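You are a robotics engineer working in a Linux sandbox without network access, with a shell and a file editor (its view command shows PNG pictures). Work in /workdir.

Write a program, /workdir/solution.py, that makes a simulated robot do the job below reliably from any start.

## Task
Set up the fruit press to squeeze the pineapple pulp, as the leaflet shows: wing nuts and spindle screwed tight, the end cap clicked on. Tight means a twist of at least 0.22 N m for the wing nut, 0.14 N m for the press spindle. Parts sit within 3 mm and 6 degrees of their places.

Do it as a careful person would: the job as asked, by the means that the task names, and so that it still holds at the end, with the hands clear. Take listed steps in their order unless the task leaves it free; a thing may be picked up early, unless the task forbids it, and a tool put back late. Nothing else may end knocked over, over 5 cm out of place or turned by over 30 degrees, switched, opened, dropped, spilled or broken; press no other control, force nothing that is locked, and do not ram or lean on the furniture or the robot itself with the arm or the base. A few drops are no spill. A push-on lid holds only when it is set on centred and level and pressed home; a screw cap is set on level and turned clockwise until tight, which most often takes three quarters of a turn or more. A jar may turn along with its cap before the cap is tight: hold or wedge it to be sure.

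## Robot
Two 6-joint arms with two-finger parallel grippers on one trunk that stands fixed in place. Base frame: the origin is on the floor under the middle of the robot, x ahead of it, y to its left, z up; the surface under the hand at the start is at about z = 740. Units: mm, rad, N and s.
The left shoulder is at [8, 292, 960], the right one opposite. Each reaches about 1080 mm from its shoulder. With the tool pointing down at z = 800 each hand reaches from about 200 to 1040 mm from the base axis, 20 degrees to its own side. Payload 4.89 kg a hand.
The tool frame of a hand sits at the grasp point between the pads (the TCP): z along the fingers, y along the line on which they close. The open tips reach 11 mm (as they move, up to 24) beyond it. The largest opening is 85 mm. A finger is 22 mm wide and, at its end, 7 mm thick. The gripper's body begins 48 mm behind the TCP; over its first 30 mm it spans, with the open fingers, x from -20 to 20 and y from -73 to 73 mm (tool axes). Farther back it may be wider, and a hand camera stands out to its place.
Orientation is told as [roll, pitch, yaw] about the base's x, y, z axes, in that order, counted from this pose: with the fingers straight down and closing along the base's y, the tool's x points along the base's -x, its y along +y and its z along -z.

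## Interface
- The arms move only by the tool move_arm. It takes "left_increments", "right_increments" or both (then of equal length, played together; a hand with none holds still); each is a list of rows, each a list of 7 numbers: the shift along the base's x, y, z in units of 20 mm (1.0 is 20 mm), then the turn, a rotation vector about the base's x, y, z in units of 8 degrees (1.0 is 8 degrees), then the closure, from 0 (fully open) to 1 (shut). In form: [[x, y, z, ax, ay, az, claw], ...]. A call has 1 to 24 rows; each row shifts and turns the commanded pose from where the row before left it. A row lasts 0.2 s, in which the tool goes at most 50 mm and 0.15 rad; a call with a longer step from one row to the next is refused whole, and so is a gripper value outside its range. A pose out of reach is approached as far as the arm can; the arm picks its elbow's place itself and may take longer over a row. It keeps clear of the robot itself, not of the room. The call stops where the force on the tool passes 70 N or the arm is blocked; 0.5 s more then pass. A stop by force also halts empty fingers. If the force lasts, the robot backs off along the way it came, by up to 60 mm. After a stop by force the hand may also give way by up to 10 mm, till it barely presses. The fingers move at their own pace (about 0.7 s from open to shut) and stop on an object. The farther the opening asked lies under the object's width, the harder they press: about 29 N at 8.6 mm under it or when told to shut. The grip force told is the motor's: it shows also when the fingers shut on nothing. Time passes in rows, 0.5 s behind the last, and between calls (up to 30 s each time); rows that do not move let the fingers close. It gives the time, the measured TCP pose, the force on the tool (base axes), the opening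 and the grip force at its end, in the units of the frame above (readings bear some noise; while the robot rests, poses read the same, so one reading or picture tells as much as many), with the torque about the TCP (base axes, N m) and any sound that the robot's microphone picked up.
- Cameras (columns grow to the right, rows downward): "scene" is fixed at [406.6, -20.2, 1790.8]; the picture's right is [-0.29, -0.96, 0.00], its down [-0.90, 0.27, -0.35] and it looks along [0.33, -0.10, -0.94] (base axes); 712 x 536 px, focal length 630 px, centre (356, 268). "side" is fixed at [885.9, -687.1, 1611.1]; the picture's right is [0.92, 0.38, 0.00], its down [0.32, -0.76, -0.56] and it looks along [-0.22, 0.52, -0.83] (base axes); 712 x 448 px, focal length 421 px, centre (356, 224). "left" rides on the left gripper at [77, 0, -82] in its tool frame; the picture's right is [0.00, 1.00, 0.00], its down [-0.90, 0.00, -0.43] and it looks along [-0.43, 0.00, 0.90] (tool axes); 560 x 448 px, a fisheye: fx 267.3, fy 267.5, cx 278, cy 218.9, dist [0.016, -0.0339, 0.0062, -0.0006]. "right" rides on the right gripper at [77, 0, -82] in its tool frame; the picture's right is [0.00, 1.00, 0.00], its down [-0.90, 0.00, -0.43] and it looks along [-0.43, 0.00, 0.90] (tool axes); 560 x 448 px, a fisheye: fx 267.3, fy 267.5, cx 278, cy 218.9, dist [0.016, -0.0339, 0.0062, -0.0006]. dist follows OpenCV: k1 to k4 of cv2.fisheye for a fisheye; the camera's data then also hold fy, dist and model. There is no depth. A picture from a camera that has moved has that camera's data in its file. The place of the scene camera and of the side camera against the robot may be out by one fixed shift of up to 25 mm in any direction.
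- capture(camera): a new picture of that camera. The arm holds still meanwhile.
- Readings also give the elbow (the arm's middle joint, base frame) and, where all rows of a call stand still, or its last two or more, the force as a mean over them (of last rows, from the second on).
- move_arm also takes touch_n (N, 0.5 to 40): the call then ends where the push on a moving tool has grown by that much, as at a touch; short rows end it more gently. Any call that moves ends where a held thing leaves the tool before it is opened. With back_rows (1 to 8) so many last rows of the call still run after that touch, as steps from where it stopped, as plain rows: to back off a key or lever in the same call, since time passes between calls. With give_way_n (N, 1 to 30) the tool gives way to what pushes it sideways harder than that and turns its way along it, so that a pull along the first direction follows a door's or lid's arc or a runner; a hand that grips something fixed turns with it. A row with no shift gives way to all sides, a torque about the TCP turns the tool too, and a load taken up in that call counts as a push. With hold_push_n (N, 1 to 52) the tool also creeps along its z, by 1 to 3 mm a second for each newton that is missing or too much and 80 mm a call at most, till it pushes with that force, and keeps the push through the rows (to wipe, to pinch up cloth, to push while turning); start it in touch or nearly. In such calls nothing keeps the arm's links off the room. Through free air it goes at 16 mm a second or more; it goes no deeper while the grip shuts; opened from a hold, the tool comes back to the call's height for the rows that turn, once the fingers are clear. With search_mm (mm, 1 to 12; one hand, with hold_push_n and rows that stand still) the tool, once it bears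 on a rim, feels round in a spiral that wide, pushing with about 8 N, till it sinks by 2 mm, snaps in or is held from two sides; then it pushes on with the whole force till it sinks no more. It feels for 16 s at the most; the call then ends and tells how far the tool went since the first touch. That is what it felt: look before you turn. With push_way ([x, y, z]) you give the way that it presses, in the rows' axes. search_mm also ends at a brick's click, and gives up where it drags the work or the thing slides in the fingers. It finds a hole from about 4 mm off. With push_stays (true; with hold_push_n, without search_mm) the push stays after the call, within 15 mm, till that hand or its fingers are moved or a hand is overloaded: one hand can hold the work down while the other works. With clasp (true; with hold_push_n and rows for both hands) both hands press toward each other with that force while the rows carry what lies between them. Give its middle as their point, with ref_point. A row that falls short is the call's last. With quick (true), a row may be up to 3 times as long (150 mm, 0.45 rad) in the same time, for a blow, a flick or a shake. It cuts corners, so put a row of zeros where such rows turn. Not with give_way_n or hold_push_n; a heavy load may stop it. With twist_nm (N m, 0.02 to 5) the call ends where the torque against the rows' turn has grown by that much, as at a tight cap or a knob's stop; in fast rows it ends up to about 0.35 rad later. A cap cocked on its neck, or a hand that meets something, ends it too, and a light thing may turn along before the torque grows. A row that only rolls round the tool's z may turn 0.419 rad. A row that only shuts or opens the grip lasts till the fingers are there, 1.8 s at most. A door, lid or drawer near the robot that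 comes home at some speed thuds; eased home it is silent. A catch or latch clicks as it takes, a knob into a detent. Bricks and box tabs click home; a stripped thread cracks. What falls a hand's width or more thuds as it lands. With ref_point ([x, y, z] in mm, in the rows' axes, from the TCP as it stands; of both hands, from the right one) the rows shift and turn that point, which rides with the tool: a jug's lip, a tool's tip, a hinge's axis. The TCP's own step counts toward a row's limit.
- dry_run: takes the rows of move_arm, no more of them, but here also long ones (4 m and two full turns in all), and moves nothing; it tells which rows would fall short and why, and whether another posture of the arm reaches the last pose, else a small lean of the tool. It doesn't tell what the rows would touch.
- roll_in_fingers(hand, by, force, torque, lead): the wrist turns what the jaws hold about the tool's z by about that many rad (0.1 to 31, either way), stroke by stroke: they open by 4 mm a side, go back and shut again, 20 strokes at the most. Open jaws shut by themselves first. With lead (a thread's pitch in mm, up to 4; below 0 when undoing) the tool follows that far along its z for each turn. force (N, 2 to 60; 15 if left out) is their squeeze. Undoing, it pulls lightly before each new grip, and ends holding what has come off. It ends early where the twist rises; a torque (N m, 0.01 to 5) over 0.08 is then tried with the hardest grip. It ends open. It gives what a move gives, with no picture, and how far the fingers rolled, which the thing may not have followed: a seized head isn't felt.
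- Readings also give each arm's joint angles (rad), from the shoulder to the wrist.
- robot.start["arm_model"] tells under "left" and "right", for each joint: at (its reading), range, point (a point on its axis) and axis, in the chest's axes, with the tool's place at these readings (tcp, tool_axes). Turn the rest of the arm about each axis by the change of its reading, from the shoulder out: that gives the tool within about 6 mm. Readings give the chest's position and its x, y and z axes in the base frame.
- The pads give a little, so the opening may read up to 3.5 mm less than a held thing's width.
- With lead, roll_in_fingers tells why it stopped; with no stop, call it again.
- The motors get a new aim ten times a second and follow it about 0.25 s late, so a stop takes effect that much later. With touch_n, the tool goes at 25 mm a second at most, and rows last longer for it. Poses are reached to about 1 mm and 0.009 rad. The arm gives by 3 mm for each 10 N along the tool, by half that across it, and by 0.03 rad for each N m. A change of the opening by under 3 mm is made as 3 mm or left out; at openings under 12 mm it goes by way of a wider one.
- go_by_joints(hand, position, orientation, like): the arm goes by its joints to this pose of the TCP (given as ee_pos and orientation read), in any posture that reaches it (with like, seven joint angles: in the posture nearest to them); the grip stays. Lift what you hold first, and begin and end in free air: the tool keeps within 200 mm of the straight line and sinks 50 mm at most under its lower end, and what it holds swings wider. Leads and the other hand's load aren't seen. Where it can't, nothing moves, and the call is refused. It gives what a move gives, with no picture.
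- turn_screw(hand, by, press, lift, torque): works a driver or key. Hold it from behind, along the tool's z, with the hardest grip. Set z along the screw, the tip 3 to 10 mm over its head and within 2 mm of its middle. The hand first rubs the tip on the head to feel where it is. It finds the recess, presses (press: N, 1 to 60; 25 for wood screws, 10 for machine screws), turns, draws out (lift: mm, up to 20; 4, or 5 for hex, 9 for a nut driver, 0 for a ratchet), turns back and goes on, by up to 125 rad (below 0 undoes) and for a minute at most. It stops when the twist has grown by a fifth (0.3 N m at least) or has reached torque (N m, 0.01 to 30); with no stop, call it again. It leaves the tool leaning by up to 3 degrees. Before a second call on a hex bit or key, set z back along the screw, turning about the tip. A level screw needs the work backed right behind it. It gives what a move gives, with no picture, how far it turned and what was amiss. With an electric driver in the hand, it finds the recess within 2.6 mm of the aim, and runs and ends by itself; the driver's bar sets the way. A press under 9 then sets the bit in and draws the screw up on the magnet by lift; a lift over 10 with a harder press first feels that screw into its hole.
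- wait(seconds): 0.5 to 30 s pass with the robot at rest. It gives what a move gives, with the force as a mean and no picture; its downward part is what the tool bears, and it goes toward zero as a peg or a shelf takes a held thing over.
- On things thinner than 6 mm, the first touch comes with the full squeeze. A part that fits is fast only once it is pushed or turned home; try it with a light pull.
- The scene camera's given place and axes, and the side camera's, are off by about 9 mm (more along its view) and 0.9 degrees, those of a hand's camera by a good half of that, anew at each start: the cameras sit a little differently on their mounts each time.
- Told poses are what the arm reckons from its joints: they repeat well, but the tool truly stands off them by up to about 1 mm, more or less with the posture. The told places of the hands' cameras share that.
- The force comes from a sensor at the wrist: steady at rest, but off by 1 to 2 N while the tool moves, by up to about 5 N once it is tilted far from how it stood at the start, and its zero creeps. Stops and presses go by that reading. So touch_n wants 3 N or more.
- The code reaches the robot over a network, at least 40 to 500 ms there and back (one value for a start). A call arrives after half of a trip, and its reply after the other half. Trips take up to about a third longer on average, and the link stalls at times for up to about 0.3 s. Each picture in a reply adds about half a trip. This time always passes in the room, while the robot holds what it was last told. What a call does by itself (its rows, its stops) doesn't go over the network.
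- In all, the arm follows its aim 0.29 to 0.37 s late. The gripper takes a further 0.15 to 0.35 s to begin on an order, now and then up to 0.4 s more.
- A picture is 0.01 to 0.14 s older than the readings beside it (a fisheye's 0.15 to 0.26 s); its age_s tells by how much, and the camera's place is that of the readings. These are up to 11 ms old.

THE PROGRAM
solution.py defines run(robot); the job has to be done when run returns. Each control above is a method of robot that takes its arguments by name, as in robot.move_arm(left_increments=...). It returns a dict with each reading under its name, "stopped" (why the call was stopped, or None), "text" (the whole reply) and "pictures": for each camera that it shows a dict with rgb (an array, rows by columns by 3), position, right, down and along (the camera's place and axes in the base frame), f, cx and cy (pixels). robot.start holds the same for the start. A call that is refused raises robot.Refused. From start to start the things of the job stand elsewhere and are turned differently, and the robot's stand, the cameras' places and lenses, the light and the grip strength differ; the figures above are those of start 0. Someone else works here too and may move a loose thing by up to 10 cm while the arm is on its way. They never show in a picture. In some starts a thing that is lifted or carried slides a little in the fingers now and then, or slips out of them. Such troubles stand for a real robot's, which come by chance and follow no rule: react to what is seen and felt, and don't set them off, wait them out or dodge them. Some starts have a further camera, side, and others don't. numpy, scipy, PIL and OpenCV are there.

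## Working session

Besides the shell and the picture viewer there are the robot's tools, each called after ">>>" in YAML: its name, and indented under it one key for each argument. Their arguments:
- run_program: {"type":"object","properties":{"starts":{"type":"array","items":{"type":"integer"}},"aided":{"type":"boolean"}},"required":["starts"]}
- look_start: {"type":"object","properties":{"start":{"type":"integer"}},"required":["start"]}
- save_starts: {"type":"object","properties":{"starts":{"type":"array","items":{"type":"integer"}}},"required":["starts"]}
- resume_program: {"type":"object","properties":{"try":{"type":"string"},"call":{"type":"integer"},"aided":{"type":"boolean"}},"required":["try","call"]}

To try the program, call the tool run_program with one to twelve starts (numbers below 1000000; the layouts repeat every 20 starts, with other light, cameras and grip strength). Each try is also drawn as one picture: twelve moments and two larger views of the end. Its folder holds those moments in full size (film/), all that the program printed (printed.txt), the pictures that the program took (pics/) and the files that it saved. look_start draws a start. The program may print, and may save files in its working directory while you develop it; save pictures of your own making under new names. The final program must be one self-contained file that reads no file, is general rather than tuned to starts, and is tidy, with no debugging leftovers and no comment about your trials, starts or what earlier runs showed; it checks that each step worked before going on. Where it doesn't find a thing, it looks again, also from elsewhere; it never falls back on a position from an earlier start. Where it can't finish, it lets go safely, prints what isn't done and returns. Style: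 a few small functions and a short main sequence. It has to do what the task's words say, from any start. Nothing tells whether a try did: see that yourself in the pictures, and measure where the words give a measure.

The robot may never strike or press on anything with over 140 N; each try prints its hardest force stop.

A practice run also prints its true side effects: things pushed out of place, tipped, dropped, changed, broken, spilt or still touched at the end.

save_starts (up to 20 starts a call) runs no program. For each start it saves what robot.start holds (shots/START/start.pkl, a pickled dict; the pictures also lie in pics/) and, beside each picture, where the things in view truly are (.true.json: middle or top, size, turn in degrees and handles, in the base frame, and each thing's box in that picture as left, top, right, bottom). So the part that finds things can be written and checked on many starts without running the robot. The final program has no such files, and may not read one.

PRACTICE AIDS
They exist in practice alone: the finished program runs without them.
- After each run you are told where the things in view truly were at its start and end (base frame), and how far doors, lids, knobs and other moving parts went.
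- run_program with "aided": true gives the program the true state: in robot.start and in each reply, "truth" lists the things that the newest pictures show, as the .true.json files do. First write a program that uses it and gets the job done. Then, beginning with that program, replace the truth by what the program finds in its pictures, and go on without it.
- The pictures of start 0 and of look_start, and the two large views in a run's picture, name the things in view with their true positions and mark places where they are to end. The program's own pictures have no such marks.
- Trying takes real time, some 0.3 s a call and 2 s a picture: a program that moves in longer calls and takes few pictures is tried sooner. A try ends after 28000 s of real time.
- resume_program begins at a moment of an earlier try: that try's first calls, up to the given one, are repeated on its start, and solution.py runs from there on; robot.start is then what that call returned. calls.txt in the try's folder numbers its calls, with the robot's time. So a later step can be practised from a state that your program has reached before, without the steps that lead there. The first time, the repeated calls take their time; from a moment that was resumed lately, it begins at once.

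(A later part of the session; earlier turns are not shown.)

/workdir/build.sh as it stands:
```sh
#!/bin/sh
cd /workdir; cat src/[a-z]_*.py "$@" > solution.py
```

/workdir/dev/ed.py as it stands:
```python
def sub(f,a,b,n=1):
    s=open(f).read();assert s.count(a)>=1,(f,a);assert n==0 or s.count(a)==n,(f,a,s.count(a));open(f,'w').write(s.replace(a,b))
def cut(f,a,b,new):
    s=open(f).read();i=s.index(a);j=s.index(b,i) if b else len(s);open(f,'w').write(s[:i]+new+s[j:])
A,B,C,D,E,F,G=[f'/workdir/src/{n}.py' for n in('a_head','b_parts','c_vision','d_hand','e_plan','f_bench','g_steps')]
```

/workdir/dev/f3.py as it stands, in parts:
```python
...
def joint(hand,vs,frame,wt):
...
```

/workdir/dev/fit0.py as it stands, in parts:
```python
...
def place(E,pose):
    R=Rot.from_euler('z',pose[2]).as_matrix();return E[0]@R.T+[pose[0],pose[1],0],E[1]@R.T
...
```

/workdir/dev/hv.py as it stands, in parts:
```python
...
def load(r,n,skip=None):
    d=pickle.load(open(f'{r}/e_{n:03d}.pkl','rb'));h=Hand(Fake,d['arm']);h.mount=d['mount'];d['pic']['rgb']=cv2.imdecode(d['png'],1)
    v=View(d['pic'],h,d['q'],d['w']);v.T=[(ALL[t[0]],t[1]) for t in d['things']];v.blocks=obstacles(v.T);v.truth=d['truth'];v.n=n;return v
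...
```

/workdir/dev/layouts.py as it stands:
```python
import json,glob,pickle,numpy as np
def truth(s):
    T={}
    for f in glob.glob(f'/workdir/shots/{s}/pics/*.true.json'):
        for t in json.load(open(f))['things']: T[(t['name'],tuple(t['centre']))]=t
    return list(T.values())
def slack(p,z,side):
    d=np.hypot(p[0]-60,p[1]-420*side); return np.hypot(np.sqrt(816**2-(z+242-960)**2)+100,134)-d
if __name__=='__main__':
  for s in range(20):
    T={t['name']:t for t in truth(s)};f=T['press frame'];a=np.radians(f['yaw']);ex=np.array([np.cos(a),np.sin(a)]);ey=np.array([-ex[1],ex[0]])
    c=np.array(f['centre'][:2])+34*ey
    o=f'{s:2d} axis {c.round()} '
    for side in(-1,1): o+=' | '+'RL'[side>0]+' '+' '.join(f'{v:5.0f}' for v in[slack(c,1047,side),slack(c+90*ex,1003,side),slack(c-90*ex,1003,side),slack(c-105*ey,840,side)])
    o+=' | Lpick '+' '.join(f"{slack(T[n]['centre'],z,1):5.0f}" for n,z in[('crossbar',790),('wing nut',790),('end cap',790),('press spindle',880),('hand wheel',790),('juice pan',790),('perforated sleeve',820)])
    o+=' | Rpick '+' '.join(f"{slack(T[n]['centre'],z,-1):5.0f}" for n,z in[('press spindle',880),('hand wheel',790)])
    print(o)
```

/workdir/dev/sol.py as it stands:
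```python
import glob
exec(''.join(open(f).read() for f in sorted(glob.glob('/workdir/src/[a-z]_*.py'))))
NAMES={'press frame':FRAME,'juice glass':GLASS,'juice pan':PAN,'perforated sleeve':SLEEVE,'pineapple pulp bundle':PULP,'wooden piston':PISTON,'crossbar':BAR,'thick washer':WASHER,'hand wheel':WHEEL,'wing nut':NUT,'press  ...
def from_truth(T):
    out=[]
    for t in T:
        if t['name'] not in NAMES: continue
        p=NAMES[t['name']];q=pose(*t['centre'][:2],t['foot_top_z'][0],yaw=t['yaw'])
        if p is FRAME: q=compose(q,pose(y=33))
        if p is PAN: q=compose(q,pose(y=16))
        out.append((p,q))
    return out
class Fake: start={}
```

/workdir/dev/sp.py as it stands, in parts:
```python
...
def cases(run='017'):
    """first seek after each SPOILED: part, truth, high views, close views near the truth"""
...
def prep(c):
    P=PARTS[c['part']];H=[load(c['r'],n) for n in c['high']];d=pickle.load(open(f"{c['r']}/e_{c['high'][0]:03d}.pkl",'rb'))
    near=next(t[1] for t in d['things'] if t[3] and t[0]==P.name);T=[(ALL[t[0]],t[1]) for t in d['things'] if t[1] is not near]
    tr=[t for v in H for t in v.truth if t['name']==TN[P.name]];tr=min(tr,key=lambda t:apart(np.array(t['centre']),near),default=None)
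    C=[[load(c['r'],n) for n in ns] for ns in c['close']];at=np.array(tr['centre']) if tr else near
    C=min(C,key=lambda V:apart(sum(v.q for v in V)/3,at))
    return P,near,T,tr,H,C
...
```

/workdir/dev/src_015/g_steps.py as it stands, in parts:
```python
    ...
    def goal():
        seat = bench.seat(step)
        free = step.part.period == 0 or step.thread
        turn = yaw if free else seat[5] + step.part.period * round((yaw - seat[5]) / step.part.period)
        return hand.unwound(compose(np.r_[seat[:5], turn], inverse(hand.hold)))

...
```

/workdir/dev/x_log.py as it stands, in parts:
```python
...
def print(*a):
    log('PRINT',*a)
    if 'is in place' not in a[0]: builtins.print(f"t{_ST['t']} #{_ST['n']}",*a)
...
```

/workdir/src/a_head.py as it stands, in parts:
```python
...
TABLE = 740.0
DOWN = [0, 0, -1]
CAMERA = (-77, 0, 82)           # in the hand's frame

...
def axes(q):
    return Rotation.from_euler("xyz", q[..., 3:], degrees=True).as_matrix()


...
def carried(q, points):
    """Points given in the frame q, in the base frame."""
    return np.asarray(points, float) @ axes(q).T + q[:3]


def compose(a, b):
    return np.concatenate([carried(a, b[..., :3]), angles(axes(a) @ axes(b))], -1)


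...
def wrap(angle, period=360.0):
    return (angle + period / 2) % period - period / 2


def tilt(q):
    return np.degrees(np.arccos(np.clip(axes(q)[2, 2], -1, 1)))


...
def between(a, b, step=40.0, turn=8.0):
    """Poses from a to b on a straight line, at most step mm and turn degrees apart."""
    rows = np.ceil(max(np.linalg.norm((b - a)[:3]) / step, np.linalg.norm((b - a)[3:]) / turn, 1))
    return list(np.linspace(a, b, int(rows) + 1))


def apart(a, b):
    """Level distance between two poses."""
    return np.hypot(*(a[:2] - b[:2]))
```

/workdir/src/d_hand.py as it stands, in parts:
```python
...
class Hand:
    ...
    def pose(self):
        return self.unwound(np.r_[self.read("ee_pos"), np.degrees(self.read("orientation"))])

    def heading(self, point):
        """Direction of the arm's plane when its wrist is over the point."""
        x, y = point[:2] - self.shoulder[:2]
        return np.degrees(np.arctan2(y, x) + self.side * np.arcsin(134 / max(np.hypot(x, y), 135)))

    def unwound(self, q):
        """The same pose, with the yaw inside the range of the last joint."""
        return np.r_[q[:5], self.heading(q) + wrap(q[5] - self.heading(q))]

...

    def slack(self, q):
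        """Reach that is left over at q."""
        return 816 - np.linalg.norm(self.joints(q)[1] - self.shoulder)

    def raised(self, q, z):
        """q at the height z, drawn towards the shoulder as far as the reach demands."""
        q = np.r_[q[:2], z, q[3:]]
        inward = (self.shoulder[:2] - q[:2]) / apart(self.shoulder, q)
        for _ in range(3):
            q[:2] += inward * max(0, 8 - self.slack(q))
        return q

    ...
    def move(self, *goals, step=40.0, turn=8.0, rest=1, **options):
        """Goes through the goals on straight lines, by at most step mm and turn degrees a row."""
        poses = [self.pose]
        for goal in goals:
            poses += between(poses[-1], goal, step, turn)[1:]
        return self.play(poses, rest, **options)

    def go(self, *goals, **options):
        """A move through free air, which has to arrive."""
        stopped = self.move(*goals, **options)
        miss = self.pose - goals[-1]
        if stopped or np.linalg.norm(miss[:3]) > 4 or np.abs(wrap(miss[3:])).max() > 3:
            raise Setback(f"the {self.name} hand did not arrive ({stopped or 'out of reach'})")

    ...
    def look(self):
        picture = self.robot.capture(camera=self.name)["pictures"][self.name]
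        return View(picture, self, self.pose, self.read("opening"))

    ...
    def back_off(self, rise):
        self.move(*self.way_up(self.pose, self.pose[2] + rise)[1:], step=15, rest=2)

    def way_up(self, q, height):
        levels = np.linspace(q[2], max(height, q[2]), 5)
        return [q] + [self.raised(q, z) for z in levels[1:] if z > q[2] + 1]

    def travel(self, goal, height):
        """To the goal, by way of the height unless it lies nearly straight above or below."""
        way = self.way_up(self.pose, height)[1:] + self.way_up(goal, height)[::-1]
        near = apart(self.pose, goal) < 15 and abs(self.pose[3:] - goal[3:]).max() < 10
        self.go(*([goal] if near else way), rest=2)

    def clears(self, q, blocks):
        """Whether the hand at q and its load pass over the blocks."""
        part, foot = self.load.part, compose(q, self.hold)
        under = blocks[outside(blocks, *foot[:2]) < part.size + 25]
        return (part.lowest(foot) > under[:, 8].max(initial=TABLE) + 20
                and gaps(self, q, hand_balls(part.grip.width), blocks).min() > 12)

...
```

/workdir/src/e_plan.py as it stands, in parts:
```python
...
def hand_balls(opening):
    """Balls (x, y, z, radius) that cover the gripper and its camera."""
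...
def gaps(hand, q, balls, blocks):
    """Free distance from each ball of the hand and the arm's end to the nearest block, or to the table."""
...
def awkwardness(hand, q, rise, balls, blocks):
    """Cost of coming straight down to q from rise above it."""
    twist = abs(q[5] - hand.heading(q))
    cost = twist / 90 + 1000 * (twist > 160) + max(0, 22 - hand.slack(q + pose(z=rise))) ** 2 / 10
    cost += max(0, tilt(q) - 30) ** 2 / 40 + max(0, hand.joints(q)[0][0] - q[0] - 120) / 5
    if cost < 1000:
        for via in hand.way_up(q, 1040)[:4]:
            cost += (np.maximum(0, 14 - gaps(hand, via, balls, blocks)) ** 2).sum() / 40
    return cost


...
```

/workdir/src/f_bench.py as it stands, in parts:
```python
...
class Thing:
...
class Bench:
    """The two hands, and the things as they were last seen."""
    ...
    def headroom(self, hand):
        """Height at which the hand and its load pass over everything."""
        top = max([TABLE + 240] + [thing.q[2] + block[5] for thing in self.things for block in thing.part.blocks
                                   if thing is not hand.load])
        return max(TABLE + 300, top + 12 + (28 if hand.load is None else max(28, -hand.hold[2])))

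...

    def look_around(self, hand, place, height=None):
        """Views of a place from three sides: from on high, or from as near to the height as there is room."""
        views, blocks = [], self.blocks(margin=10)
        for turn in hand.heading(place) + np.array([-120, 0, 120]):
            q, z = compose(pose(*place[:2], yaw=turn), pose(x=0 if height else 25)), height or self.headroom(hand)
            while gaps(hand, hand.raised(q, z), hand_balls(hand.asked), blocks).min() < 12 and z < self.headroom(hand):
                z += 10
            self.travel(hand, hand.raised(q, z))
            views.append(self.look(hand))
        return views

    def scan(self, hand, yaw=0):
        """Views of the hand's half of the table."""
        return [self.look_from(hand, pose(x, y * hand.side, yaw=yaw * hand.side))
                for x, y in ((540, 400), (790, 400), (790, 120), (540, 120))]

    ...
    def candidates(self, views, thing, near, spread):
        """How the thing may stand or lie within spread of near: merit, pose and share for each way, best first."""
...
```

```bash
cd /workdir/dev && cp -r ../src src_017 && python3 - <<'E'
from ed import *
cut(D,'    def unwound(self, q):','    def slack(self, q):','''    def across(self, q):
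        """Normal of the arm's plane, for a hand at q."""
        turn = np.radians(self.heading(carried(q, WRIST)))
        return np.array([-np.sin(turn), np.cos(turn), 0])

    def roll(self, q):
        """Angle of the last joint, for a hand at q."""
        return np.degrees(np.arctan2(*(self.across(q) @ axes(q))[:2]))

    def unwound(self, q):
        """The same pose, with the yaw inside the range of the last joint."""
        near = self.heading(q) + self.roll(q)
        return np.r_[q[:5], near + wrap(q[5] - near)]

    def joints(self, q):
        """Middle of the wrist and the forearm's end, for a hand at q."""
        wrist, across = carried(q, WRIST), self.across(q)
        out = np.cross(across, axes(q)[:, 2])
        return wrist, wrist - 100 * out / np.linalg.norm(out) + 134 * self.side * across

''')
sub(A,"CAMERA = (-77, 0, 82)           # in the hand's frame","CAMERA, WRIST = (-77, 0, 82), (0, 0, 242)       # in the hand's frame")
cut(D,'    def way_up(self, q, height):','    def clears(','''    def way_up(self, q, height):
        """Poses from q up to the height. Well over q, a hand that leans far is brought more upright."""
        eased = np.r_[q[:3], q[3:5] * 30 / max(tilt(q), 30), q[5]]
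        levels = np.linspace(q[2], max(height, q[2]), 5)
        return [q] + [self.raised(q if z < q[2] + 65 else eased, z) for z in levels[1:] if z > q[2] + 1]

    def travel(self, goal, height):
        """To the goal, by way of the height unless it lies nearly straight above or below."""
        up, down = self.way_up(self.pose, height), self.way_up(goal, height)[::-1]
        over = [self.raised(q, q[2]) for q in between(up[-1], down[0])[1:-1]]
        near = apart(self.pose, goal) < 15 and abs(self.pose[3:] - goal[3:]).max() < 10
        self.go(*([goal] if near else up[1:] + over + down), rest=2)

''')
cut(E,'    twist = abs(q[5]','    cost += max(0, tilt(q)','''    roll, slack = abs(hand.roll(q)), hand.slack(q + pose(z=rise))
    cost = roll / 90 + 1000 * (roll > 160) + max(0, 22 - slack, slack - 570) ** 2 / 10
''')
cut(F,'    def look_around(','    def scan(','''    def look_around(self, hand, place, height=None):
        """Views of a place from three sides: from on high, or from as near to the height as there is room."""
        views, blocks, top = [], self.blocks(margin=10), self.headroom(hand)
        for turn in hand.heading(place) + np.array([-120, 0, 120]):
            q, z = compose(pose(*place[:2], yaw=turn), pose(x=0 if height else 25)), height or top
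            while z < top and gaps(hand, hand.raised(q, z), hand_balls(hand.asked), blocks).min() < 12:
                z += 10
            self.travel(hand, hand.raised(q, top))
            if z < top and hand.move(hand.raised(q, z), step=5, rest=2, touch_n=5):
                hand.back_off(15)
            views.append(self.look(hand))
        return views

''')
E
cat t1.py | head -30; cat /tmp/v6.txt
```

```text
from data import *
from layouts import truth
import time
H=list(hands().values())
for s in(0,5,9,14,16,18,19):
    T=[Thing(p,q,p is FRAME) for p,q in from_truth(truth(s))];b=Bench(Fake);b.things=T;t0=time.time();o=''
    for st in STEPS:
        t=b.first(st.part,False);h,g,y=choose_grasp(b.hands,st,t.q,b.seat(st),b.blocks(t));t.q=np.r_[b.seat(st)[:5],y];t.fitted=True;o+=f' {st.part.name[:3]}:{h.name[0]}{g[4]:.0f}'
    print(s,o,time.time()-t0)
 0 gla .77/.34 pan .74/.29 sau .67/.38 sle .81/.30 pis .84/.39 cro .94/.42 boa .78/.34 blo .76/.35 whe .79/.50 32s
 1 gla .67/.39 pan .62/.33 sau .62/.42 sle .62/.31 pis .55/.42 cro .76/.49 boa .73/.34 blo .64/.42 whe .70/.43 31s
 2 gla .75/.33 pan .68/.30 sau .68/.36 sle .74/.27 pis .78/.40 cro .88/.40 boa .74/.32 blo .67/.35 whe .75/.47 31s
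 3 gla .69/.34 pan .67/.28 sau .71/.38 sle .68/.27 pis .74/.39 cro .84/.40 boa .73/.30 blo .63/.30 whe .73/.38 31s
```

```bash
cd /workdir/dev && cat > sp2.py <<'E'
from sp import *
def one(c):
    cv2.setNumThreads(1);P,near,T,tr,H,_=prep(c);b=Bench(Fake);th=Thing(P,near);b.things=[Thing(p,q) for p,q in T]+[th]
    d=pickle.load(open(f"{c['r']}/e_{c['high'][0]:03d}.pkl",'rb'))
    for t,x in zip(b.things,[t for t in d['things'] if not(t[3] and t[0]==P.name)]): t.fitted=x[2]
    A=b.candidates(H,th,near,140);out=[]
    for ns in c['close']:
        V=[load(c['r'],n) for n in ns];at=sum(v.q for v in V)/3
        place=min((compose(q,P.middle) for _,q,_ in A),key=lambda p:apart(p,at))
        if apart(place,at)>10: place=pose(*at[:2],TABLE)
        out.append((place,b.candidates(V+[v for v in H if apart(v.q,place)<250],th,place,22)))
    return dict(id=c['id'],part=P.name,true=tr,A=A,C=out)
if __name__=='__main__':
    R=list(Pool(2).imap(one,[c for c in cases() if c['close']]));pickle.dump(R,open('/tmp/sp2.pkl','wb'))
E
cat > sp3.py <<'E'
from sol import *
import pickle,sys
PARTS={p.name:p for p in NAMES.values()}
for r in sorted(pickle.load(open('/tmp/sp2.pkl','rb')),key=lambda r:r['part']):
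    P=PARTS[r['part']];mid=lambda q:compose(q,P.middle);c=r['true'] and np.array(r['true']['centre']);f=lambda s:f"t{tilt(s[1]):.0f} {s[0]:.2f}/{s[2]:.2f}".replace('0.','.')
    U=[]
    for s in r['A']:
        if all(apart(mid(s[1]),mid(u[1]))>20 for u in U): U.append(s)
    k=[i for i,s in enumerate(U) if c is not None and apart(mid(s[1]),c)<20];o=f"{r['id']:7s} T{r['true'] and r['true']['tilt']} rank {k[:1]} {f(U[k[0]]) if k else ''} |"
    for place,C in r['C']:
        if not C: continue
        if c is not None and apart(place,c)<22:
            up=next((s for s in C if tilt(s[1])<.01),None);sk=next((s for s in C if tilt(s[1])>=.01),None)
            o+=f" HERE up {f(up) if up else ''} askew {f(sk) if sk else ''} d{apart(mid(C[0][1]),c):.0f}|"
        else: o+=' '+f(C[0])
    print(o)
E
sleep 240; cat /tmp/v6.txt
```

```text
 0 gla .77/.34 pan .74/.29 sau .67/.38 sle .81/.30 pis .84/.39 cro .94/.42 boa .78/.34 blo .76/.35 whe .79/.50 32s
 1 gla .67/.39 pan .62/.33 sau .62/.42 sle .62/.31 pis .55/.42 cro .76/.49 boa .73/.34 blo .64/.42 whe .70/.43 31s
 2 gla .75/.33 pan .68/.30 sau .68/.36 sle .74/.27 pis .78/.40 cro .88/.40 boa .74/.32 blo .67/.35 whe .75/.47 31s
 3 gla .69/.34 pan .67/.28 sau .71/.38 sle .68/.27 pis .74/.39 cro .84/.40 boa .73/.30 blo .63/.30 whe .73/.38 31s
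 4 gla .74/.35 pan .67/.34 sau .75/.39 sle .68/.32 pis .77/.41 cro .91/.40 boa .74/.33 blo .69/.39 whe .76/.44 30s
 5 gla .66/.30 pan XXX.00/.40 sau .69/.39 sle .66/.26 pis .79/.37 cro .89/.40 boa .74/.25 blo .67/.29 whe .73/.44 31s
 6 gla .68/.33 pan .70/.35 sau .73/.47 sle .75/.39 pis .77/.44 cro .84/.38 boa .73/.32 blo .74/.37 whe .75/.44 32s
 7 gla .70/.34 pan .66/.29 sau .76/.35 sle .69/.28 pis .77/.39 cro .84/.39 boa .72/.31 blo .70/.28 whe .63/.44 32s
 8 gla .65/.35 pan .57/.31 sau .63/.41 sle .63/.37 pis .69/.39 cro .78/.37 boa .73/.30 blo .69/.31 whe .70/.39 34s
 9 gla XXX.00/.39 pan .68/.32 sau .75/.46 sle .74/.38 pis .80/.48 cro .89/.46 boa .75/.40 blo .71/.28 whe .71/.43 32s
10 gla .63/.38 pan .56/.34 sau .58/.36 sle .64/.30 pis .62/.40 cro .57/.36 boa .59/.29 blo .54/.33 whe .58/.39 34s
11 gla .71/.32 pan .67/.28 sau .81/.40 sle .73/.27 pis .76/.45 cro .82/.42 boa .75/.26 blo .74/.34 whe .72/.45 35s
12 gla .69/.35 pan .68/.31 sau .75/.38 sle .78/.31 pis .81/.44 cro .89/.45 boa .70/.33 blo .71/.38 whe .72/.46 33s
13 gla .76/.33 pan .67/.29 sau .73/.41 sle .63/.33 pis .80/.44 cro .86/.39 boa .78/.31 blo .72/.44 whe .77/.48 34s
14 gla .60/.30 pan XXX.00/.44 sau .66/.37 sle .66/.28 pis .77/.46 cro .90/.48 boa .73/.33 blo .68/.42 whe .70/.46 35s
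15 gla XXX.00/.36 pan .66/.33 sau .69/.39 sle .66/.34 pis .75/.40 cro .82/.35 boa .77/.31 blo .69/.41 whe .73/.38 37s
16 gla .73/.32 pan .67/.30 sau .69/.41 sle .71/.29 pis .83/.42 cro .91/.43 boa .77/.33 blo .68/.32 whe .80/.41 39s
17 gla .63/.31 pan .64/.29 sau .66/.31 sle .68/.31 pis .74/.40 cro .81/.40 boa .75/.33 blo .68/.35 whe .72/.39 39s
```

```bash
cd /workdir/dev && export OMP_NUM_THREADS=1 && sleep 45; tail -2 /tmp/v6.txt; python3 t1.py | cut -c1-170; (python3 sp2.py > /tmp/sp2.txt 2>&1 &); cd .. && ./build.sh dev/x_log.py && python3 -c "import solution"
```

```text
18 gla .72/.31 pan .63/.33 sau .71/.38 sle .45/.41 pis .74/.46 cro .79/.44 boa .72/.34 blo .69/.33 whe .69/.46 36s
19 gla .72/.39 pan .70/.33 sau .75/.40 sle .75/.34 pis .80/.45 cro .87/.53 boa .74/.36 blo .66/.44 whe .78/.42 36s
0  gla:r0 pan:l0 pul:l0 sle:l0 pis:l0 cro:r0 was:r0 was:r0 win:r0 win:r0 spi:r0 whe:r0 cap:r0 2.2858200073242188
5  gla:l0 pan:l0 pul:l0 sle:l0 pis:l0 cro:r0 was:r0 was:r0 win:r0 win:r0 spi:r0 whe:r0 cap:r0 2.2756600379943848
9  gla:l0 pan:l0 pul:r0 sle:l-15 pis:l-15 cro:r0 was:r-15 was:r0 win:r-22 win:r0 spi:r-8 whe:r-8 cap:r-8 5.56461501121521
14  gla:l0 pan:l0 pul:l0 sle:l0 pis:l0 cro:l-22 was:l0 was:r-8 win:l0 win:r-8 spi:r-15 whe:r-15 cap:r-15 6.080719947814941
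16  gla:l0 pan:l0 pul:l0 sle:l0 pis:l0 cro:r-22 was:l0 was:r-8 win:l0 win:r-8 spi:r-22 whe:r-15 cap:r-15 6.356353521347046
18  gla:l0 pan:l0 pul:l0 sle:l-15 pis:l0 cro:r0 was:r0 was:r0 win:r0 win:r0 spi:r0 whe:r0 cap:r0 3.3431622982025146
19  gla:l0 pan:l0 pul:l0 sle:l-8 pis:l-8 cro:r-8 was:l0 was:r0 win:l0 win:r0 spi:r-8 whe:r-8 cap:r-8 3.983586549758911
```

>>> run_program:
  starts: [44,45,46,47,48,49,50,51,52,53,54,55]

```text
start 44: the program ran to its end; ended at 946 s after 471 calls; force stops 0; side effects: none; picture: runs/018_start44/film.png
truly, at the start (base frame, mm): press frame middle [544.0, -31.0, 858.0], turned -177.0 degrees; juice glass middle [656.0, 155.0, 765.0], turned 103.0 degrees; juice pan middle [806.0, 188.0, 753.0], turned -113.0 degrees; perforated sleeve middle [766.0, 348.0, 775.0], turned 98.0 degrees; pineapple pulp bundle middle [542.0, 180.0, 763.0], turned -100.0 degrees; wooden piston middle [597.0, 375.0, 763.0], turned 29.0 degrees; crossbar middle [612.0, -331.0, 752.0], turned -89.0 degrees; thick washer middle [526.0, -284.0, 758.0], turned -93.0 degrees; thick washer middle [523.0, -334.0, 758.0], turned -93.0 degrees; hand wheel middle [710.0, -455.0, 748.0], turned 176.0 degrees; wing nut middle [520.0, -389.0, 758.0], turned -3.0 degrees; wing nut middle [518.0, -438.0, 758.0], turned -3.0 degrees; press spindle middle [723.0, -124.0, 801.0], turned -103.0 degrees; end cap middle [515.0, -485.0, 757.0], turned -93.0 degrees; parts board middle [521.0, -384.0, 748.0], turned -93.0 degrees; small saucer middle [542.0, 180.0, 748.0], turned -100.0 degrees
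truly, at the end (base frame, mm): press frame middle [544.0, -31.0, 858.0], turned -177.0 degrees; juice glass middle [540.0, 39.0, 771.0], turned 32.0 degrees; juice pan middle [545.0, -47.0, 823.0], turned -177.0 degrees; perforated sleeve middle [545.0, -63.0, 849.0], turned 72.0 degrees; pineapple pulp bundle middle [546.0, -63.0, 832.0], turned -111.0 degrees; wooden piston middle [545.0, -64.0, 873.0], turned -13.0 degrees; crossbar middle [546.0, -63.0, 952.0], turned 3.0 degrees; thick washer middle [636.0, -59.0, 960.0], turned -76.0 degrees; thick washer middle [456.0, -68.0, 960.0], turned -57.0 degrees; hand wheel middle [546.0, -63.0, 990.0], turned -141.0 degrees; wing nut middle [636.0, -59.0, 973.0], turned 89.0 degrees; wing nut middle [456.0, -68.0, 973.0], turned 106.0 degrees; press spindle middle [546.0, -63.0, 954.0], turned -57.0 degrees; end cap middle [546.0, -63.0, 1009.0], turned -47.0 degrees; parts board middle [521.0, -384.0, 748.0], turned -93.0 degrees; white bearing middle [480.0, -735.0, 758.0], turned -90.0 degrees

start 45: the program ran to its end; ended at 924 s after 476 calls; force stops 0; side effects: none; picture: runs/018_start45/film.png
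truly, at the start (base frame, mm): press frame middle [721.0, -99.0, 858.0], turned -94.0 degrees; juice glass middle [680.0, 103.0, 765.0], turned 58.0 degrees; juice pan middle [823.0, 129.0, 753.0], turned -94.0 degrees; perforated sleeve middle [779.0, 277.0, 775.0], turned 111.0 degrees; pineapple pulp bundle middle [622.0, 217.0, 763.0], turned -84.0 degrees; wooden piston middle [568.0, 83.0, 763.0], turned 62.0 degrees; crossbar middle [709.0, -362.0, 752.0], turned -75.0 degrees; thick washer middle [576.0, -293.0, 758.0], turned -93.0 degrees; thick washer middle [574.0, -343.0, 758.0], turned -93.0 degrees; hand wheel middle [839.0, -429.0, 748.0], turned 97.0 degrees; wing nut middle [572.0, -398.0, 758.0], turned -3.0 degrees; wing nut middle [570.0, -448.0, 758.0], turned -3.0 degrees; press spindle middle [841.0, -285.0, 801.0], turned -71.0 degrees; end cap middle [567.0, -495.0, 757.0], turned -93.0 degrees; parts board middle [572.0, -393.0, 748.0], turned -93.0 degrees; small saucer middle [622.0, 217.0, 748.0], turned -84.0 degrees
truly, at the end (base frame, mm): press frame middle [721.0, -99.0, 858.0], turned -94.0 degrees; juice glass middle [650.0, -94.0, 771.0], turned 69.0 degrees; juice pan middle [737.0, -101.0, 823.0], turned -94.0 degrees; perforated sleeve middle [753.0, -102.0, 849.0], turned 77.0 degrees; wooden piston middle [753.0, -101.0, 873.0], turned 44.0 degrees; crossbar middle [755.0, -101.0, 952.0], turned 86.0 degrees; thick washer middle [759.0, -12.0, 960.0], turned -91.0 degrees; thick washer middle [748.0, -191.0, 960.0], turned -79.0 degrees; hand wheel middle [754.0, -101.0, 990.0], turned 127.0 degrees; wing nut middle [760.0, -12.0, 973.0], turned 3.0 degrees; wing nut middle [748.0, -191.0, 973.0], turned 84.0 degrees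; press spindle middle [755.0, -101.0, 954.0], turned -166.0 degrees; end cap middle [755.0, -101.0, 1009.0], turned -61.0 degrees; parts board middle [572.0, -393.0, 748.0], turned -93.0 degrees; cracker tray middle [665.0, 665.0, 761.0], turned -90.0 degrees

start 46: the program ran to its end; ended at 960 s after 468 calls; force stops 0; side effects: none; picture: runs/018_start46/film.png
truly, at the start (base frame, mm): press frame middle [733.0, -118.0, 858.0], turned -82.0 degrees; juice glass middle [529.0, 62.0, 765.0], turned 62.0 degrees; juice pan middle [733.0, 121.0, 753.0], turned 86.0 degrees; perforated sleeve middle [678.0, 280.0, 775.0], turned -85.0 degrees; pineapple pulp bundle middle [562.0, 205.0, 763.0], turned -89.0 degrees; wooden piston middle [545.0, 325.0, 763.0], turned -90.0 degrees; crossbar middle [731.0, -383.0, 752.0], turned 175.0 degrees; thick washer middle [556.0, -260.0, 758.0], turned -100.0 degrees; thick washer middle [547.0, -310.0, 758.0], turned -100.0 degrees; hand wheel middle [700.0, -545.0, 748.0], turned 159.0 degrees; wing nut middle [538.0, -364.0, 758.0], turned -10.0 degrees; wing nut middle [529.0, -413.0, 758.0], turned -10.0 degrees; press spindle middle [675.0, -304.0, 801.0], turned -103.0 degrees; end cap middle [521.0, -459.0, 757.0], turned -100.0 degrees; parts board middle [539.0, -359.0, 748.0], turned -100.0 degrees; spindle block middle [675.0, -304.0, 762.0], turned -103.0 degrees
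truly, at the end (base frame, mm): press frame middle [732.0, -118.0, 858.0], turned -82.0 degrees; juice glass middle [662.0, -129.0, 771.0], turned 99.0 degrees; juice pan middle [749.0, -116.0, 823.0], turned -82.0 degrees; perforated sleeve middle [766.0, -113.0, 849.0], turned -107.0 degrees; pineapple pulp bundle middle [765.0, -114.0, 832.0], turned -96.0 degrees; wooden piston middle [766.0, -114.0, 873.0], turned -111.0 degrees; crossbar middle [766.0, -114.0, 952.0], turned -82.0 degrees; thick washer middle [753.0, -24.0, 960.0], turned -83.0 degrees; thick washer middle [778.0, -202.0, 960.0], turned -99.0 degrees; hand wheel middle [766.0, -113.0, 990.0], turned -146.0 degrees; wing nut middle [752.0, -24.0, 973.0], turned 57.0 degrees; wing nut middle [778.0, -203.0, 973.0], turned 79.0 degrees; press spindle middle [766.0, -114.0, 954.0], turned -50.0 degrees; end cap middle [766.0, -114.0, 1009.0], turned -65.0 degrees; parts board middle [539.0, -359.0, 748.0], turned -100.0 degrees; cracker tray middle [615.0, 665.0, 761.0], turned -90.0 degrees

start 47: the program ran to its end; ended at 863 s after 465 calls; force stops 0; side effects: none; picture: runs/018_start47/film.png
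truly, at the start (base frame, mm): press frame middle [586.0, -54.0, 858.0], turned -87.0 degrees; juice glass middle [400.0, -114.0, 765.0], turned -15.0 degrees; juice pan middle [624.0, 189.0, 753.0], turned 0.0 degrees; perforated sleeve middle [771.0, 169.0, 775.0], turned 24.0 degrees; pineapple pulp bundle middle [481.0, 245.0, 763.0], turned -97.0 degrees; wooden piston middle [440.0, 373.0, 763.0], turned 127.0 degrees; crossbar middle [556.0, -356.0, 752.0], turned -78.0 degrees; thick washer middle [421.0, -220.0, 758.0], turned -81.0 degrees; thick washer middle [428.0, -269.0, 758.0], turned -81.0 degrees; hand wheel middle [681.0, -402.0, 748.0], turned 3.0 degrees; wing nut middle [436.0, -324.0, 758.0], turned 9.0 degrees; wing nut middle [444.0, -373.0, 758.0], turned 9.0 degrees; press spindle middle [651.0, -287.0, 801.0], turned -113.0 degrees; end cap middle [451.0, -420.0, 757.0], turned -81.0 degrees; parts board middle [435.0, -319.0, 748.0], turned -81.0 degrees; spindle block middle [651.0, -287.0, 762.0], turned -113.0 degrees
truly, at the end (base frame, mm): press frame middle [586.0, -54.0, 858.0], turned -87.0 degrees; juice glass middle [516.0, -58.0, 771.0], turned -43.0 degrees; juice pan middle [604.0, -54.0, 823.0], turned -87.0 degrees; perforated sleeve middle [621.0, -52.0, 849.0], turned 12.0 degrees; pineapple pulp bundle middle [619.0, -53.0, 832.0], turned -125.0 degrees; wooden piston middle [620.0, -52.0, 873.0], turned 85.0 degrees; crossbar middle [619.0, -53.0, 952.0], turned 93.0 degrees; thick washer middle [615.0, 37.0, 960.0], turned -76.0 degrees; thick washer middle [624.0, -143.0, 960.0], turned -70.0 degrees; hand wheel middle [619.0, -53.0, 990.0], turned 44.0 degrees; wing nut middle [615.0, 37.0, 973.0], turned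 103.0 degrees; wing nut middle [624.0, -142.0, 973.0], turned 91.0 degrees; press spindle middle [619.0, -53.0, 954.0], turned -57.0 degrees; end cap middle [619.0, -53.0, 1009.0], turned -39.0 degrees; parts board middle [435.0, -319.0, 748.0], turned -81.0 degrees; white bearing middle [430.0, -735.0, 758.0], turned -90.0 degrees

start 48: the program ran to its end; ended at 1103 s after 507 calls; force stops 0; side effects: none; picture: runs/018_start48/film.png
truly, at the start (base frame, mm): press frame middle [723.0, 69.0, 858.0], turned 93.0 degrees; juice glass middle [546.0, 446.0, 765.0], turned -176.0 degrees; juice pan middle [760.0, 276.0, 753.0], turned -93.0 degrees; perforated sleeve middle [837.0, 428.0, 775.0], turned 133.0 degrees; pineapple pulp bundle middle [582.0, 299.0, 763.0], turned -77.0 degrees; wooden piston middle [699.0, 424.0, 763.0], turned 3.0 degrees; crossbar middle [713.0, -174.0, 752.0], turned -78.0 degrees; thick washer middle [610.0, -102.0, 758.0], turned -103.0 degrees; thick washer middle [599.0, -151.0, 758.0], turned -103.0 degrees; hand wheel middle [757.0, -394.0, 748.0], turned -125.0 degrees; wing nut middle [587.0, -205.0, 758.0], turned -13.0 degrees; wing nut middle [576.0, -254.0, 758.0], turned -13.0 degrees; press spindle middle [840.0, -185.0, 801.0], turned -81.0 degrees; end cap middle [566.0, -299.0, 757.0], turned -103.0 degrees; parts board middle [588.0, -200.0, 748.0], turned -103.0 degrees; spindle block middle [840.0, -185.0, 762.0], turned -81.0 degrees
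truly, at the end (base frame, mm): press frame middle [723.0, 69.0, 858.0], turned 93.0 degrees; juice glass middle [793.0, 72.0, 771.0], turned 172.0 degrees; juice pan middle [705.0, 69.0, 823.0], turned 93.0 degrees; perforated sleeve middle [689.0, 67.0, 849.0], turned 97.0 degrees; pineapple pulp bundle middle [690.0, 67.0, 832.0], turned -89.0 degrees; wooden piston middle [689.0, 67.0, 873.0], turned -23.0 degrees; crossbar middle [689.0, 68.0, 952.0], turned 93.0 degrees; thick washer middle [693.0, -22.0, 960.0], turned -73.0 degrees; thick washer middle [686.0, 157.0, 960.0], turned -74.0 degrees; hand wheel middle [689.0, 68.0, 990.0], turned -81.0 degrees; wing nut middle [694.0, -23.0, 973.0], turned 91.0 degrees; wing nut middle [685.0, 157.0, 973.0], turned 72.0 degrees; press spindle middle [689.0, 68.0, 954.0], turned -10.0 degrees; end cap middle [689.0, 68.0, 1009.0], turned -75.0 degrees; white bearing middle [580.0, -635.0, 758.0], turned -90.0 degrees; white bearing middle [630.0, -635.0, 758.0], turned -90.0 degrees
t228.1 #101 Setback: the sleeve has slipped out of the fingers.

start 49: the program ran to its end; ended at 1858 s after 570 calls; force stops 0; side effects: none; picture: runs/018_start49/film.png
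truly, at the start (base frame, mm): press frame middle [812.0, -89.0, 858.0], turned -107.0 degrees; juice glass middle [589.0, 104.0, 765.0], turned 60.0 degrees; juice pan middle [893.0, 158.0, 753.0], turned -87.0 degrees; perforated sleeve middle [878.0, 291.0, 775.0], turned 84.0 degrees; pineapple pulp bundle middle [631.0, 214.0, 763.0], turned -92.0 degrees; wooden piston middle [732.0, 333.0, 763.0], turned -109.0 degrees; crossbar middle [778.0, -362.0, 752.0], turned -77.0 degrees; thick washer middle [638.0, -295.0, 758.0], turned -96.0 degrees; thick washer middle [633.0, -345.0, 758.0], turned -96.0 degrees; hand wheel middle [903.0, -533.0, 748.0], turned 53.0 degrees; wing nut middle [627.0, -400.0, 758.0], turned -6.0 degrees; wing nut middle [622.0, -450.0, 758.0], turned -6.0 degrees; press spindle middle [890.0, -284.0, 801.0], turned -96.0 degrees; end cap middle [617.0, -496.0, 757.0], turned -96.0 degrees; parts board middle [628.0, -395.0, 748.0], turned -96.0 degrees; small saucer middle [631.0, 214.0, 748.0], turned -92.0 degrees
truly, at the end (base frame, mm): press frame middle [812.0, -89.0, 858.0], turned -107.0 degrees; juice glass middle [744.0, -68.0, 771.0], turned 57.0 degrees; juice pan middle [828.0, -94.0, 823.0], turned -107.0 degrees; perforated sleeve middle [844.0, -98.0, 849.0], turned 21.0 degrees; pineapple pulp bundle middle [845.0, -99.0, 832.0], turned -122.0 degrees; wooden piston middle [844.0, -98.0, 873.0], turned -126.0 degrees; crossbar middle [843.0, -99.0, 952.0], turned 73.0 degrees; thick washer middle [870.0, -13.0, 960.0], turned -57.0 degrees; thick washer middle [817.0, -185.0, 960.0], turned -77.0 degrees; hand wheel middle [903.0, -533.0, 748.0], turned 53.0 degrees; wing nut middle [870.0, -13.0, 974.0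], turned 3.0 degrees; wing nut middle [622.0, -450.0, 758.0], turned -6.0 degrees; press spindle middle [890.0, -284.0, 801.0], turned -96.0 degrees; end cap middle [617.0, -496.0, 757.0], turned -96.0 degrees; parts board middle [628.0, -395.0, 748.0], turned -96.0 degrees
t754.1 #315 Setback: the wing nut has slipped out of the fingers.
t1347.9 #450 Setback: the fingers missed the wing nut.
t1836.1 #565 Stopped: the wing nut is not to be seen. Not done: wing nut, wing nut, spindle, wheel, cap.

start 50: the program ran to its end; ended at 1002 s after 506 calls; force stops 0; side effects: none; picture: runs/018_start50/film.png
truly, at the start (base frame, mm): press frame middle [514.0, 4.0, 858.0], turned -174.0 degrees; juice glass middle [624.0, 233.0, 765.0], turned 102.0 degrees; juice pan middle [784.0, 160.0, 753.0], turned -157.0 degrees; perforated sleeve middle [669.0, 339.0, 775.0], turned -126.0 degrees; pineapple pulp bundle middle [442.0, 301.0, 763.0], turned -107.0 degrees; wooden piston middle [467.0, 424.0, 763.0], turned -96.0 degrees; crossbar middle [541.0, -346.0, 752.0], turned -97.0 degrees; thick washer middle [408.0, -163.0, 758.0], turned -85.0 degrees; thick washer middle [413.0, -213.0, 758.0], turned -85.0 degrees; hand wheel middle [694.0, -274.0, 748.0], turned 125.0 degrees; wing nut middle [417.0, -268.0, 758.0], turned 5.0 degrees; wing nut middle [421.0, -317.0, 758.0], turned 5.0 degrees; press spindle middle [711.0, -127.0, 801.0], turned -95.0 degrees; end cap middle [425.0, -364.0, 757.0], turned -85.0 degrees; leaflet middle [892.0, -331.0, 873.0], turned -88.0 degrees; spindle block middle [711.0, -127.0, 762.0], turned -95.0 degrees
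truly, at the end (base frame, mm): press frame middle [514.0, 4.0, 858.0], turned -174.0 degrees; juice glass middle [507.0, 74.0, 771.0], turned 18.0 degrees; juice pan middle [516.0, -14.0, 823.0], turned -173.0 degrees; perforated sleeve middle [518.0, -29.0, 849.0], turned -165.0 degrees; pineapple pulp bundle middle [518.0, -30.0, 832.0], turned -145.0 degrees; wooden piston middle [518.0, -30.0, 873.0], turned -150.0 degrees; crossbar middle [519.0, -29.0, 952.0], turned -174.0 degrees; thick washer middle [607.0, -20.0, 960.0], turned -73.0 degrees; thick washer middle [428.0, -38.0, 960.0], turned -81.0 degrees; hand wheel middle [519.0, -29.0, 990.0], turned 157.0 degrees; wing nut middle [607.0, -19.0, 973.0], turned 94.0 degrees; wing nut middle [428.0, -39.0, 973.0], turned 96.0 degrees; press spindle middle [519.0, -29.0, 954.0], turned 172.0 degrees; end cap middle [519.0, -29.0, 1009.0], turned -38.0 degrees; small saucer middle [442.0, 301.0, 748.0], turned -107.0 degrees; white bearing middle [430.0, -685.0, 758.0], turned -90.0 degrees
t130.3 #56 Setback: the pan has slipped out of the fingers.

start 51: the program ran to its end; ended at 977 s after 468 calls; force stops 0; side effects: none; picture: runs/018_start51/film.png
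truly, at the start (base frame, mm): press frame middle [666.0, 36.0, 858.0], turned 88.0 degrees; juice glass middle [486.0, -21.0, 765.0], turned -12.0 degrees; juice pan middle [867.0, 233.0, 753.0], turned -4.0 degrees; perforated sleeve middle [824.0, 419.0, 775.0], turned -52.0 degrees; pineapple pulp bundle middle [542.0, 278.0, 763.0], turned -121.0 degrees; wooden piston middle [517.0, 417.0, 763.0], turned -96.0 degrees; crossbar middle [685.0, -235.0, 752.0], turned -98.0 degrees; thick washer middle [502.0, -108.0, 758.0], turned -91.0 degrees; thick washer middle [501.0, -158.0, 758.0], turned -91.0 degrees; hand wheel middle [814.0, -301.0, 748.0], turned 1.0 degrees; wing nut middle [499.0, -213.0, 758.0], turned -1.0 degrees; wing nut middle [498.0, -263.0, 758.0], turned -1.0 degrees; press spindle middle [804.0, -166.0, 801.0], turned -106.0 degrees; end cap middle [497.0, -310.0, 757.0], turned -91.0 degrees; parts board middle [500.0, -208.0, 748.0], turned -91.0 degrees; small saucer middle [542.0, 278.0, 748.0], turned -121.0 degrees
truly, at the end (base frame, mm): press frame middle [665.0, 36.0, 858.0], turned 88.0 degrees; juice glass middle [736.0, 34.0, 771.0], turned -44.0 degrees; juice pan middle [648.0, 36.0, 823.0], turned 88.0 degrees; perforated sleeve middle [632.0, 37.0, 849.0], turned -99.0 degrees; pineapple pulp bundle middle [632.0, 37.0, 832.0], turned -138.0 degrees; wooden piston middle [632.0, 38.0, 873.0], turned -128.0 degrees; crossbar middle [633.0, 38.0, 952.0], turned -92.0 degrees; thick washer middle [630.0, -52.0, 960.0], turned -80.0 degrees; thick washer middle [635.0, 127.0, 960.0], turned -65.0 degrees; hand wheel middle [633.0, 38.0, 990.0], turned 30.0 degrees; wing nut middle [629.0, -53.0, 973.0], turned 97.0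 degrees; wing nut middle [635.0, 127.0, 973.0], turned 91.0 degrees; press spindle middle [633.0, 38.0, 954.0], turned 163.0 degrees; end cap middle [633.0, 38.0, 1009.0], turned -60.0 degrees; white bearing middle [530.0, -635.0, 758.0], turned -90.0 degrees; white bearing middle [580.0, -635.0, 758.0], turned -90.0 degrees

start 52: the program ran to its end; ended at 906 s after 473 calls; force stops 0; side effects: none; picture: runs/018_start52/film.png
truly, at the start (base frame, mm): press frame middle [721.0, -104.0, 858.0], turned -85.0 degrees; juice glass middle [524.0, -63.0, 765.0], turned -27.0 degrees; juice pan middle [809.0, 114.0, 753.0], turned -81.0 degrees; perforated sleeve middle [782.0, 273.0, 775.0], turned -169.0 degrees; pineapple pulp bundle middle [579.0, 152.0, 763.0], turned -58.0 degrees; wooden piston middle [599.0, 293.0, 763.0], turned -67.0 degrees; crossbar middle [654.0, -445.0, 752.0], turned 77.0 degrees; thick washer middle [499.0, -257.0, 758.0], turned -90.0 degrees; thick washer middle [499.0, -307.0, 758.0], turned -90.0 degrees; hand wheel middle [792.0, -445.0, 748.0], turned -163.0 degrees; wing nut middle [499.0, -362.0, 758.0], turned 0.0 degrees; wing nut middle [499.0, -412.0, 758.0], turned 0.0 degrees; press spindle middle [794.0, -305.0, 801.0], turned -88.0 degrees; end cap middle [499.0, -459.0, 757.0], turned -90.0 degrees; small saucer middle [579.0, 152.0, 748.0], turned -58.0 degrees; parts board middle [499.0, -357.0, 748.0], turned -90.0 degrees
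truly, at the end (base frame, mm): press frame middle [721.0, -104.0, 858.0], turned -85.0 degrees; juice glass middle [651.0, -110.0, 771.0], turned -52.0 degrees; juice pan middle [739.0, -102.0, 823.0], turned -85.0 degrees; perforated sleeve middle [755.0, -100.0, 849.0], turned 166.0 degrees; pineapple pulp bundle middle [755.0, -100.0, 832.0], turned -68.0 degrees; wooden piston middle [756.0, -99.0, 873.0], turned -92.0 degrees; crossbar middle [755.0, -100.0, 952.0], turned -85.0 degrees; thick washer middle [747.0, -11.0, 960.0], turned -96.0 degrees; thick washer middle [763.0, -191.0, 960.0], turned -84.0 degrees; hand wheel middle [754.0, -100.0, 990.0], turned -144.0 degrees; wing nut middle [746.0, -11.0, 973.0], turned 87.0 degrees; wing nut middle [762.0, -191.0, 973.0], turned 76.0 degrees; press spindle middle [755.0, -100.0, 954.0], turned -175.0 degrees; end cap middle [755.0, -100.0, 1009.0], turned -61.0 degrees; parts board middle [499.0, -357.0, 748.0], turned -90.0 degrees; cracker tray middle [615.0, 665.0, 761.0], turned -90.0 degrees

start 53: the program ran to its end; ended at 986 s after 472 calls; force stops 0; side effects: none; picture: runs/018_start53/film.png
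truly, at the start (base frame, mm): press frame middle [685.0, -3.0, 858.0], turned 81.0 degrees; juice glass middle [505.0, -27.0, 765.0], turned 128.0 degrees; juice pan middle [772.0, 236.0, 753.0], turned -89.0 degrees; perforated sleeve middle [802.0, 397.0, 775.0], turned -114.0 degrees; pineapple pulp bundle middle [549.0, 296.0, 763.0], turned -109.0 degrees; wooden piston middle [486.0, 159.0, 763.0], turned -126.0 degrees; crossbar middle [645.0, -259.0, 752.0], turned -84.0 degrees; thick washer middle [514.0, -186.0, 758.0], turned -86.0 degrees; thick washer middle [517.0, -236.0, 758.0], turned -86.0 degrees; hand wheel middle [706.0, -450.0, 748.0], turned -154.0 degrees; wing nut middle [521.0, -291.0, 758.0], turned 4.0 degrees; wing nut middle [524.0, -341.0, 758.0], turned 4.0 degrees; press spindle middle [726.0, -211.0, 801.0], turned -78.0 degrees; end cap middle [527.0, -388.0, 757.0], turned -86.0 degrees; small saucer middle [549.0, 296.0, 748.0], turned -109.0 degrees; spindle block middle [726.0, -211.0, 762.0], turned -78.0 degrees
truly, at the end (base frame, mm): press frame middle [686.0, -3.0, 858.0], turned 81.0 degrees; juice glass middle [756.0, -15.0, 771.0], turned 88.0 degrees; juice pan middle [669.0, 0.0, 823.0], turned 81.0 degrees; perforated sleeve middle [653.0, 3.0, 849.0], turned -169.0 degrees; pineapple pulp bundle middle [654.0, 3.0, 832.0], turned -133.0 degrees; wooden piston middle [653.0, 4.0, 873.0], turned -135.0 degrees; crossbar middle [654.0, 3.0, 952.0], turned 81.0 degrees; thick washer middle [639.0, -87.0, 960.0], turned -96.0 degrees; thick washer middle [668.0, 91.0, 960.0], turned -54.0 degrees; hand wheel middle [653.0, 3.0, 990.0], turned -108.0 degrees; wing nut middle [638.0, -87.0, 973.0], turned 92.0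 degrees; wing nut middle [668.0, 91.0, 973.0], turned 111.0 degrees; press spindle middle [654.0, 3.0, 954.0], turned -175.0 degrees; end cap middle [654.0, 3.0, 1009.0], turned -45.0 degrees; white bearing middle [530.0, -685.0, 758.0], turned -90.0 degrees; small saucer middle [549.0, 296.0, 748.0], turned -109.0 degrees

start 54: the program ran to its end; ended at 1398 s after 637 calls; force stops 0; side effects: none; picture: runs/018_start54/film.png
truly, at the start (base frame, mm): press frame middle [771.0, 58.0, 858.0], turned -71.0 degrees; juice glass middle [592.0, 463.0, 765.0], turned -100.0 degrees; juice pan middle [857.0, 301.0, 753.0], turned -84.0 degrees; perforated sleeve middle [789.0, 446.0, 775.0], turned 162.0 degrees; pineapple pulp bundle middle [630.0, 278.0, 763.0], turned -91.0 degrees; wooden piston middle [682.0, 465.0, 763.0], turned -94.0 degrees; crossbar middle [749.0, -246.0, 752.0], turned -91.0 degrees; thick washer middle [655.0, -126.0, 758.0], turned -93.0 degrees; thick washer middle [653.0, -176.0, 758.0], turned -93.0 degrees; hand wheel middle [869.0, -269.0, 748.0], turned -125.0 degrees; wing nut middle [650.0, -231.0, 758.0], turned -3.0 degrees; wing nut middle [647.0, -281.0, 758.0], turned -3.0 degrees; press spindle middle [887.0, -158.0, 801.0], turned -88.0 degrees; end cap middle [644.0, -328.0, 757.0], turned -93.0 degrees; small saucer middle [630.0, 279.0, 748.0], turned -91.0 degrees; parts board middle [650.0, -226.0, 748.0], turned -93.0 degrees
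truly, at the end (base frame, mm): press frame middle [771.0, 58.0, 858.0], turned -71.0 degrees; juice glass middle [703.0, 37.0, 771.0], turned -93.0 degrees; juice pan middle [787.0, 63.0, 823.0], turned -71.0 degrees; perforated sleeve middle [802.0, 68.0, 849.0], turned 135.0 degrees; pineapple pulp bundle middle [802.0, 68.0, 832.0], turned -105.0 degrees; wooden piston middle [802.0, 67.0, 873.0], turned -120.0 degrees; crossbar middle [801.0, 68.0, 952.0], turned -71.0 degrees; thick washer middle [773.0, 154.0, 960.0], turned -86.0 degrees; thick washer middle [831.0, -16.0, 960.0], turned -91.0 degrees; hand wheel middle [802.0, 68.0, 990.0], turned -92.0 degrees; wing nut middle [773.0, 154.0, 973.0], turned 57.0 degrees; wing nut middle [831.0, -17.0, 973.0], turned 47.0 degrees; press spindle middle [801.0, 68.0, 954.0], turned -23.0 degrees; end cap middle [801.0, 68.0, 1009.0], turned -60.0 degrees; white bearing middle [630.0, -635.0, 758.0], turned -90.0 degrees; white bearing middle [680.0, -635.0, 758.0], turned -90.0 degrees
t134.5 #51 Setback: the pan is not where it was.

start 55: the program ran to its end; ended at 940 s after 459 calls; force stops 0; side effects: none; picture: runs/018_start55/film.png
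truly, at the start (base frame, mm): press frame middle [597.0, 60.0, 858.0], turned 152.0 degrees; juice glass middle [844.0, 177.0, 765.0], turned 48.0 degrees; juice pan middle [669.0, 285.0, 753.0], turned -90.0 degrees; perforated sleeve middle [852.0, 413.0, 775.0], turned 17.0 degrees; pineapple pulp bundle middle [474.0, 375.0, 763.0], turned -94.0 degrees; wooden piston middle [633.0, 411.0, 763.0], turned -19.0 degrees; crossbar middle [656.0, -441.0, 752.0], turned -6.0 degrees; thick washer middle [510.0, -158.0, 758.0], turned -99.0 degrees; thick washer middle [502.0, -207.0, 758.0], turned -99.0 degrees; hand wheel middle [672.0, -312.0, 748.0], turned 176.0 degrees; wing nut middle [494.0, -262.0, 758.0], turned -9.0 degrees; wing nut middle [486.0, -311.0, 758.0], turned -9.0 degrees; press spindle middle [733.0, -185.0, 801.0], turned -70.0 degrees; end cap middle [479.0, -357.0, 757.0], turned -99.0 degrees; parts board middle [494.0, -257.0, 748.0], turned -99.0 degrees; spindle block middle [733.0, -185.0, 762.0], turned -70.0 degrees
truly, at the end (base frame, mm): press frame middle [597.0, 60.0, 858.0], turned 152.0 degrees; juice glass middle [630.0, 124.0, 771.0], turned 125.0 degrees; juice pan middle [589.0, 45.0, 823.0], turned 152.0 degrees; perforated sleeve middle [582.0, 31.0, 849.0], turned 7.0 degrees; pineapple pulp bundle middle [582.0, 31.0, 832.0], turned -114.0 degrees; wooden piston middle [581.0, 31.0, 873.0], turned -32.0 degrees; crossbar middle [583.0, 31.0, 952.0], turned -28.0 degrees; thick washer middle [662.0, -10.0, 960.0], turned -74.0 degrees; thick washer middle [503.0, 73.0, 960.0], turned -71.0 degrees; hand wheel middle [582.0, 31.0, 990.0], turned -162.0 degrees; wing nut middle [662.0, -11.0, 973.0], turned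 94.0 degrees; wing nut middle [502.0, 73.0, 973.0], turned 107.0 degrees; press spindle middle [583.0, 31.0, 954.0], turned 7.0 degrees; end cap middle [583.0, 31.0, 1009.0], turned -42.0 degrees; small saucer middle [474.0, 375.0, 748.0], turned -94.0 degrees; white bearing middle [480.0, -635.0, 758.0], turned -90.0 degrees
```

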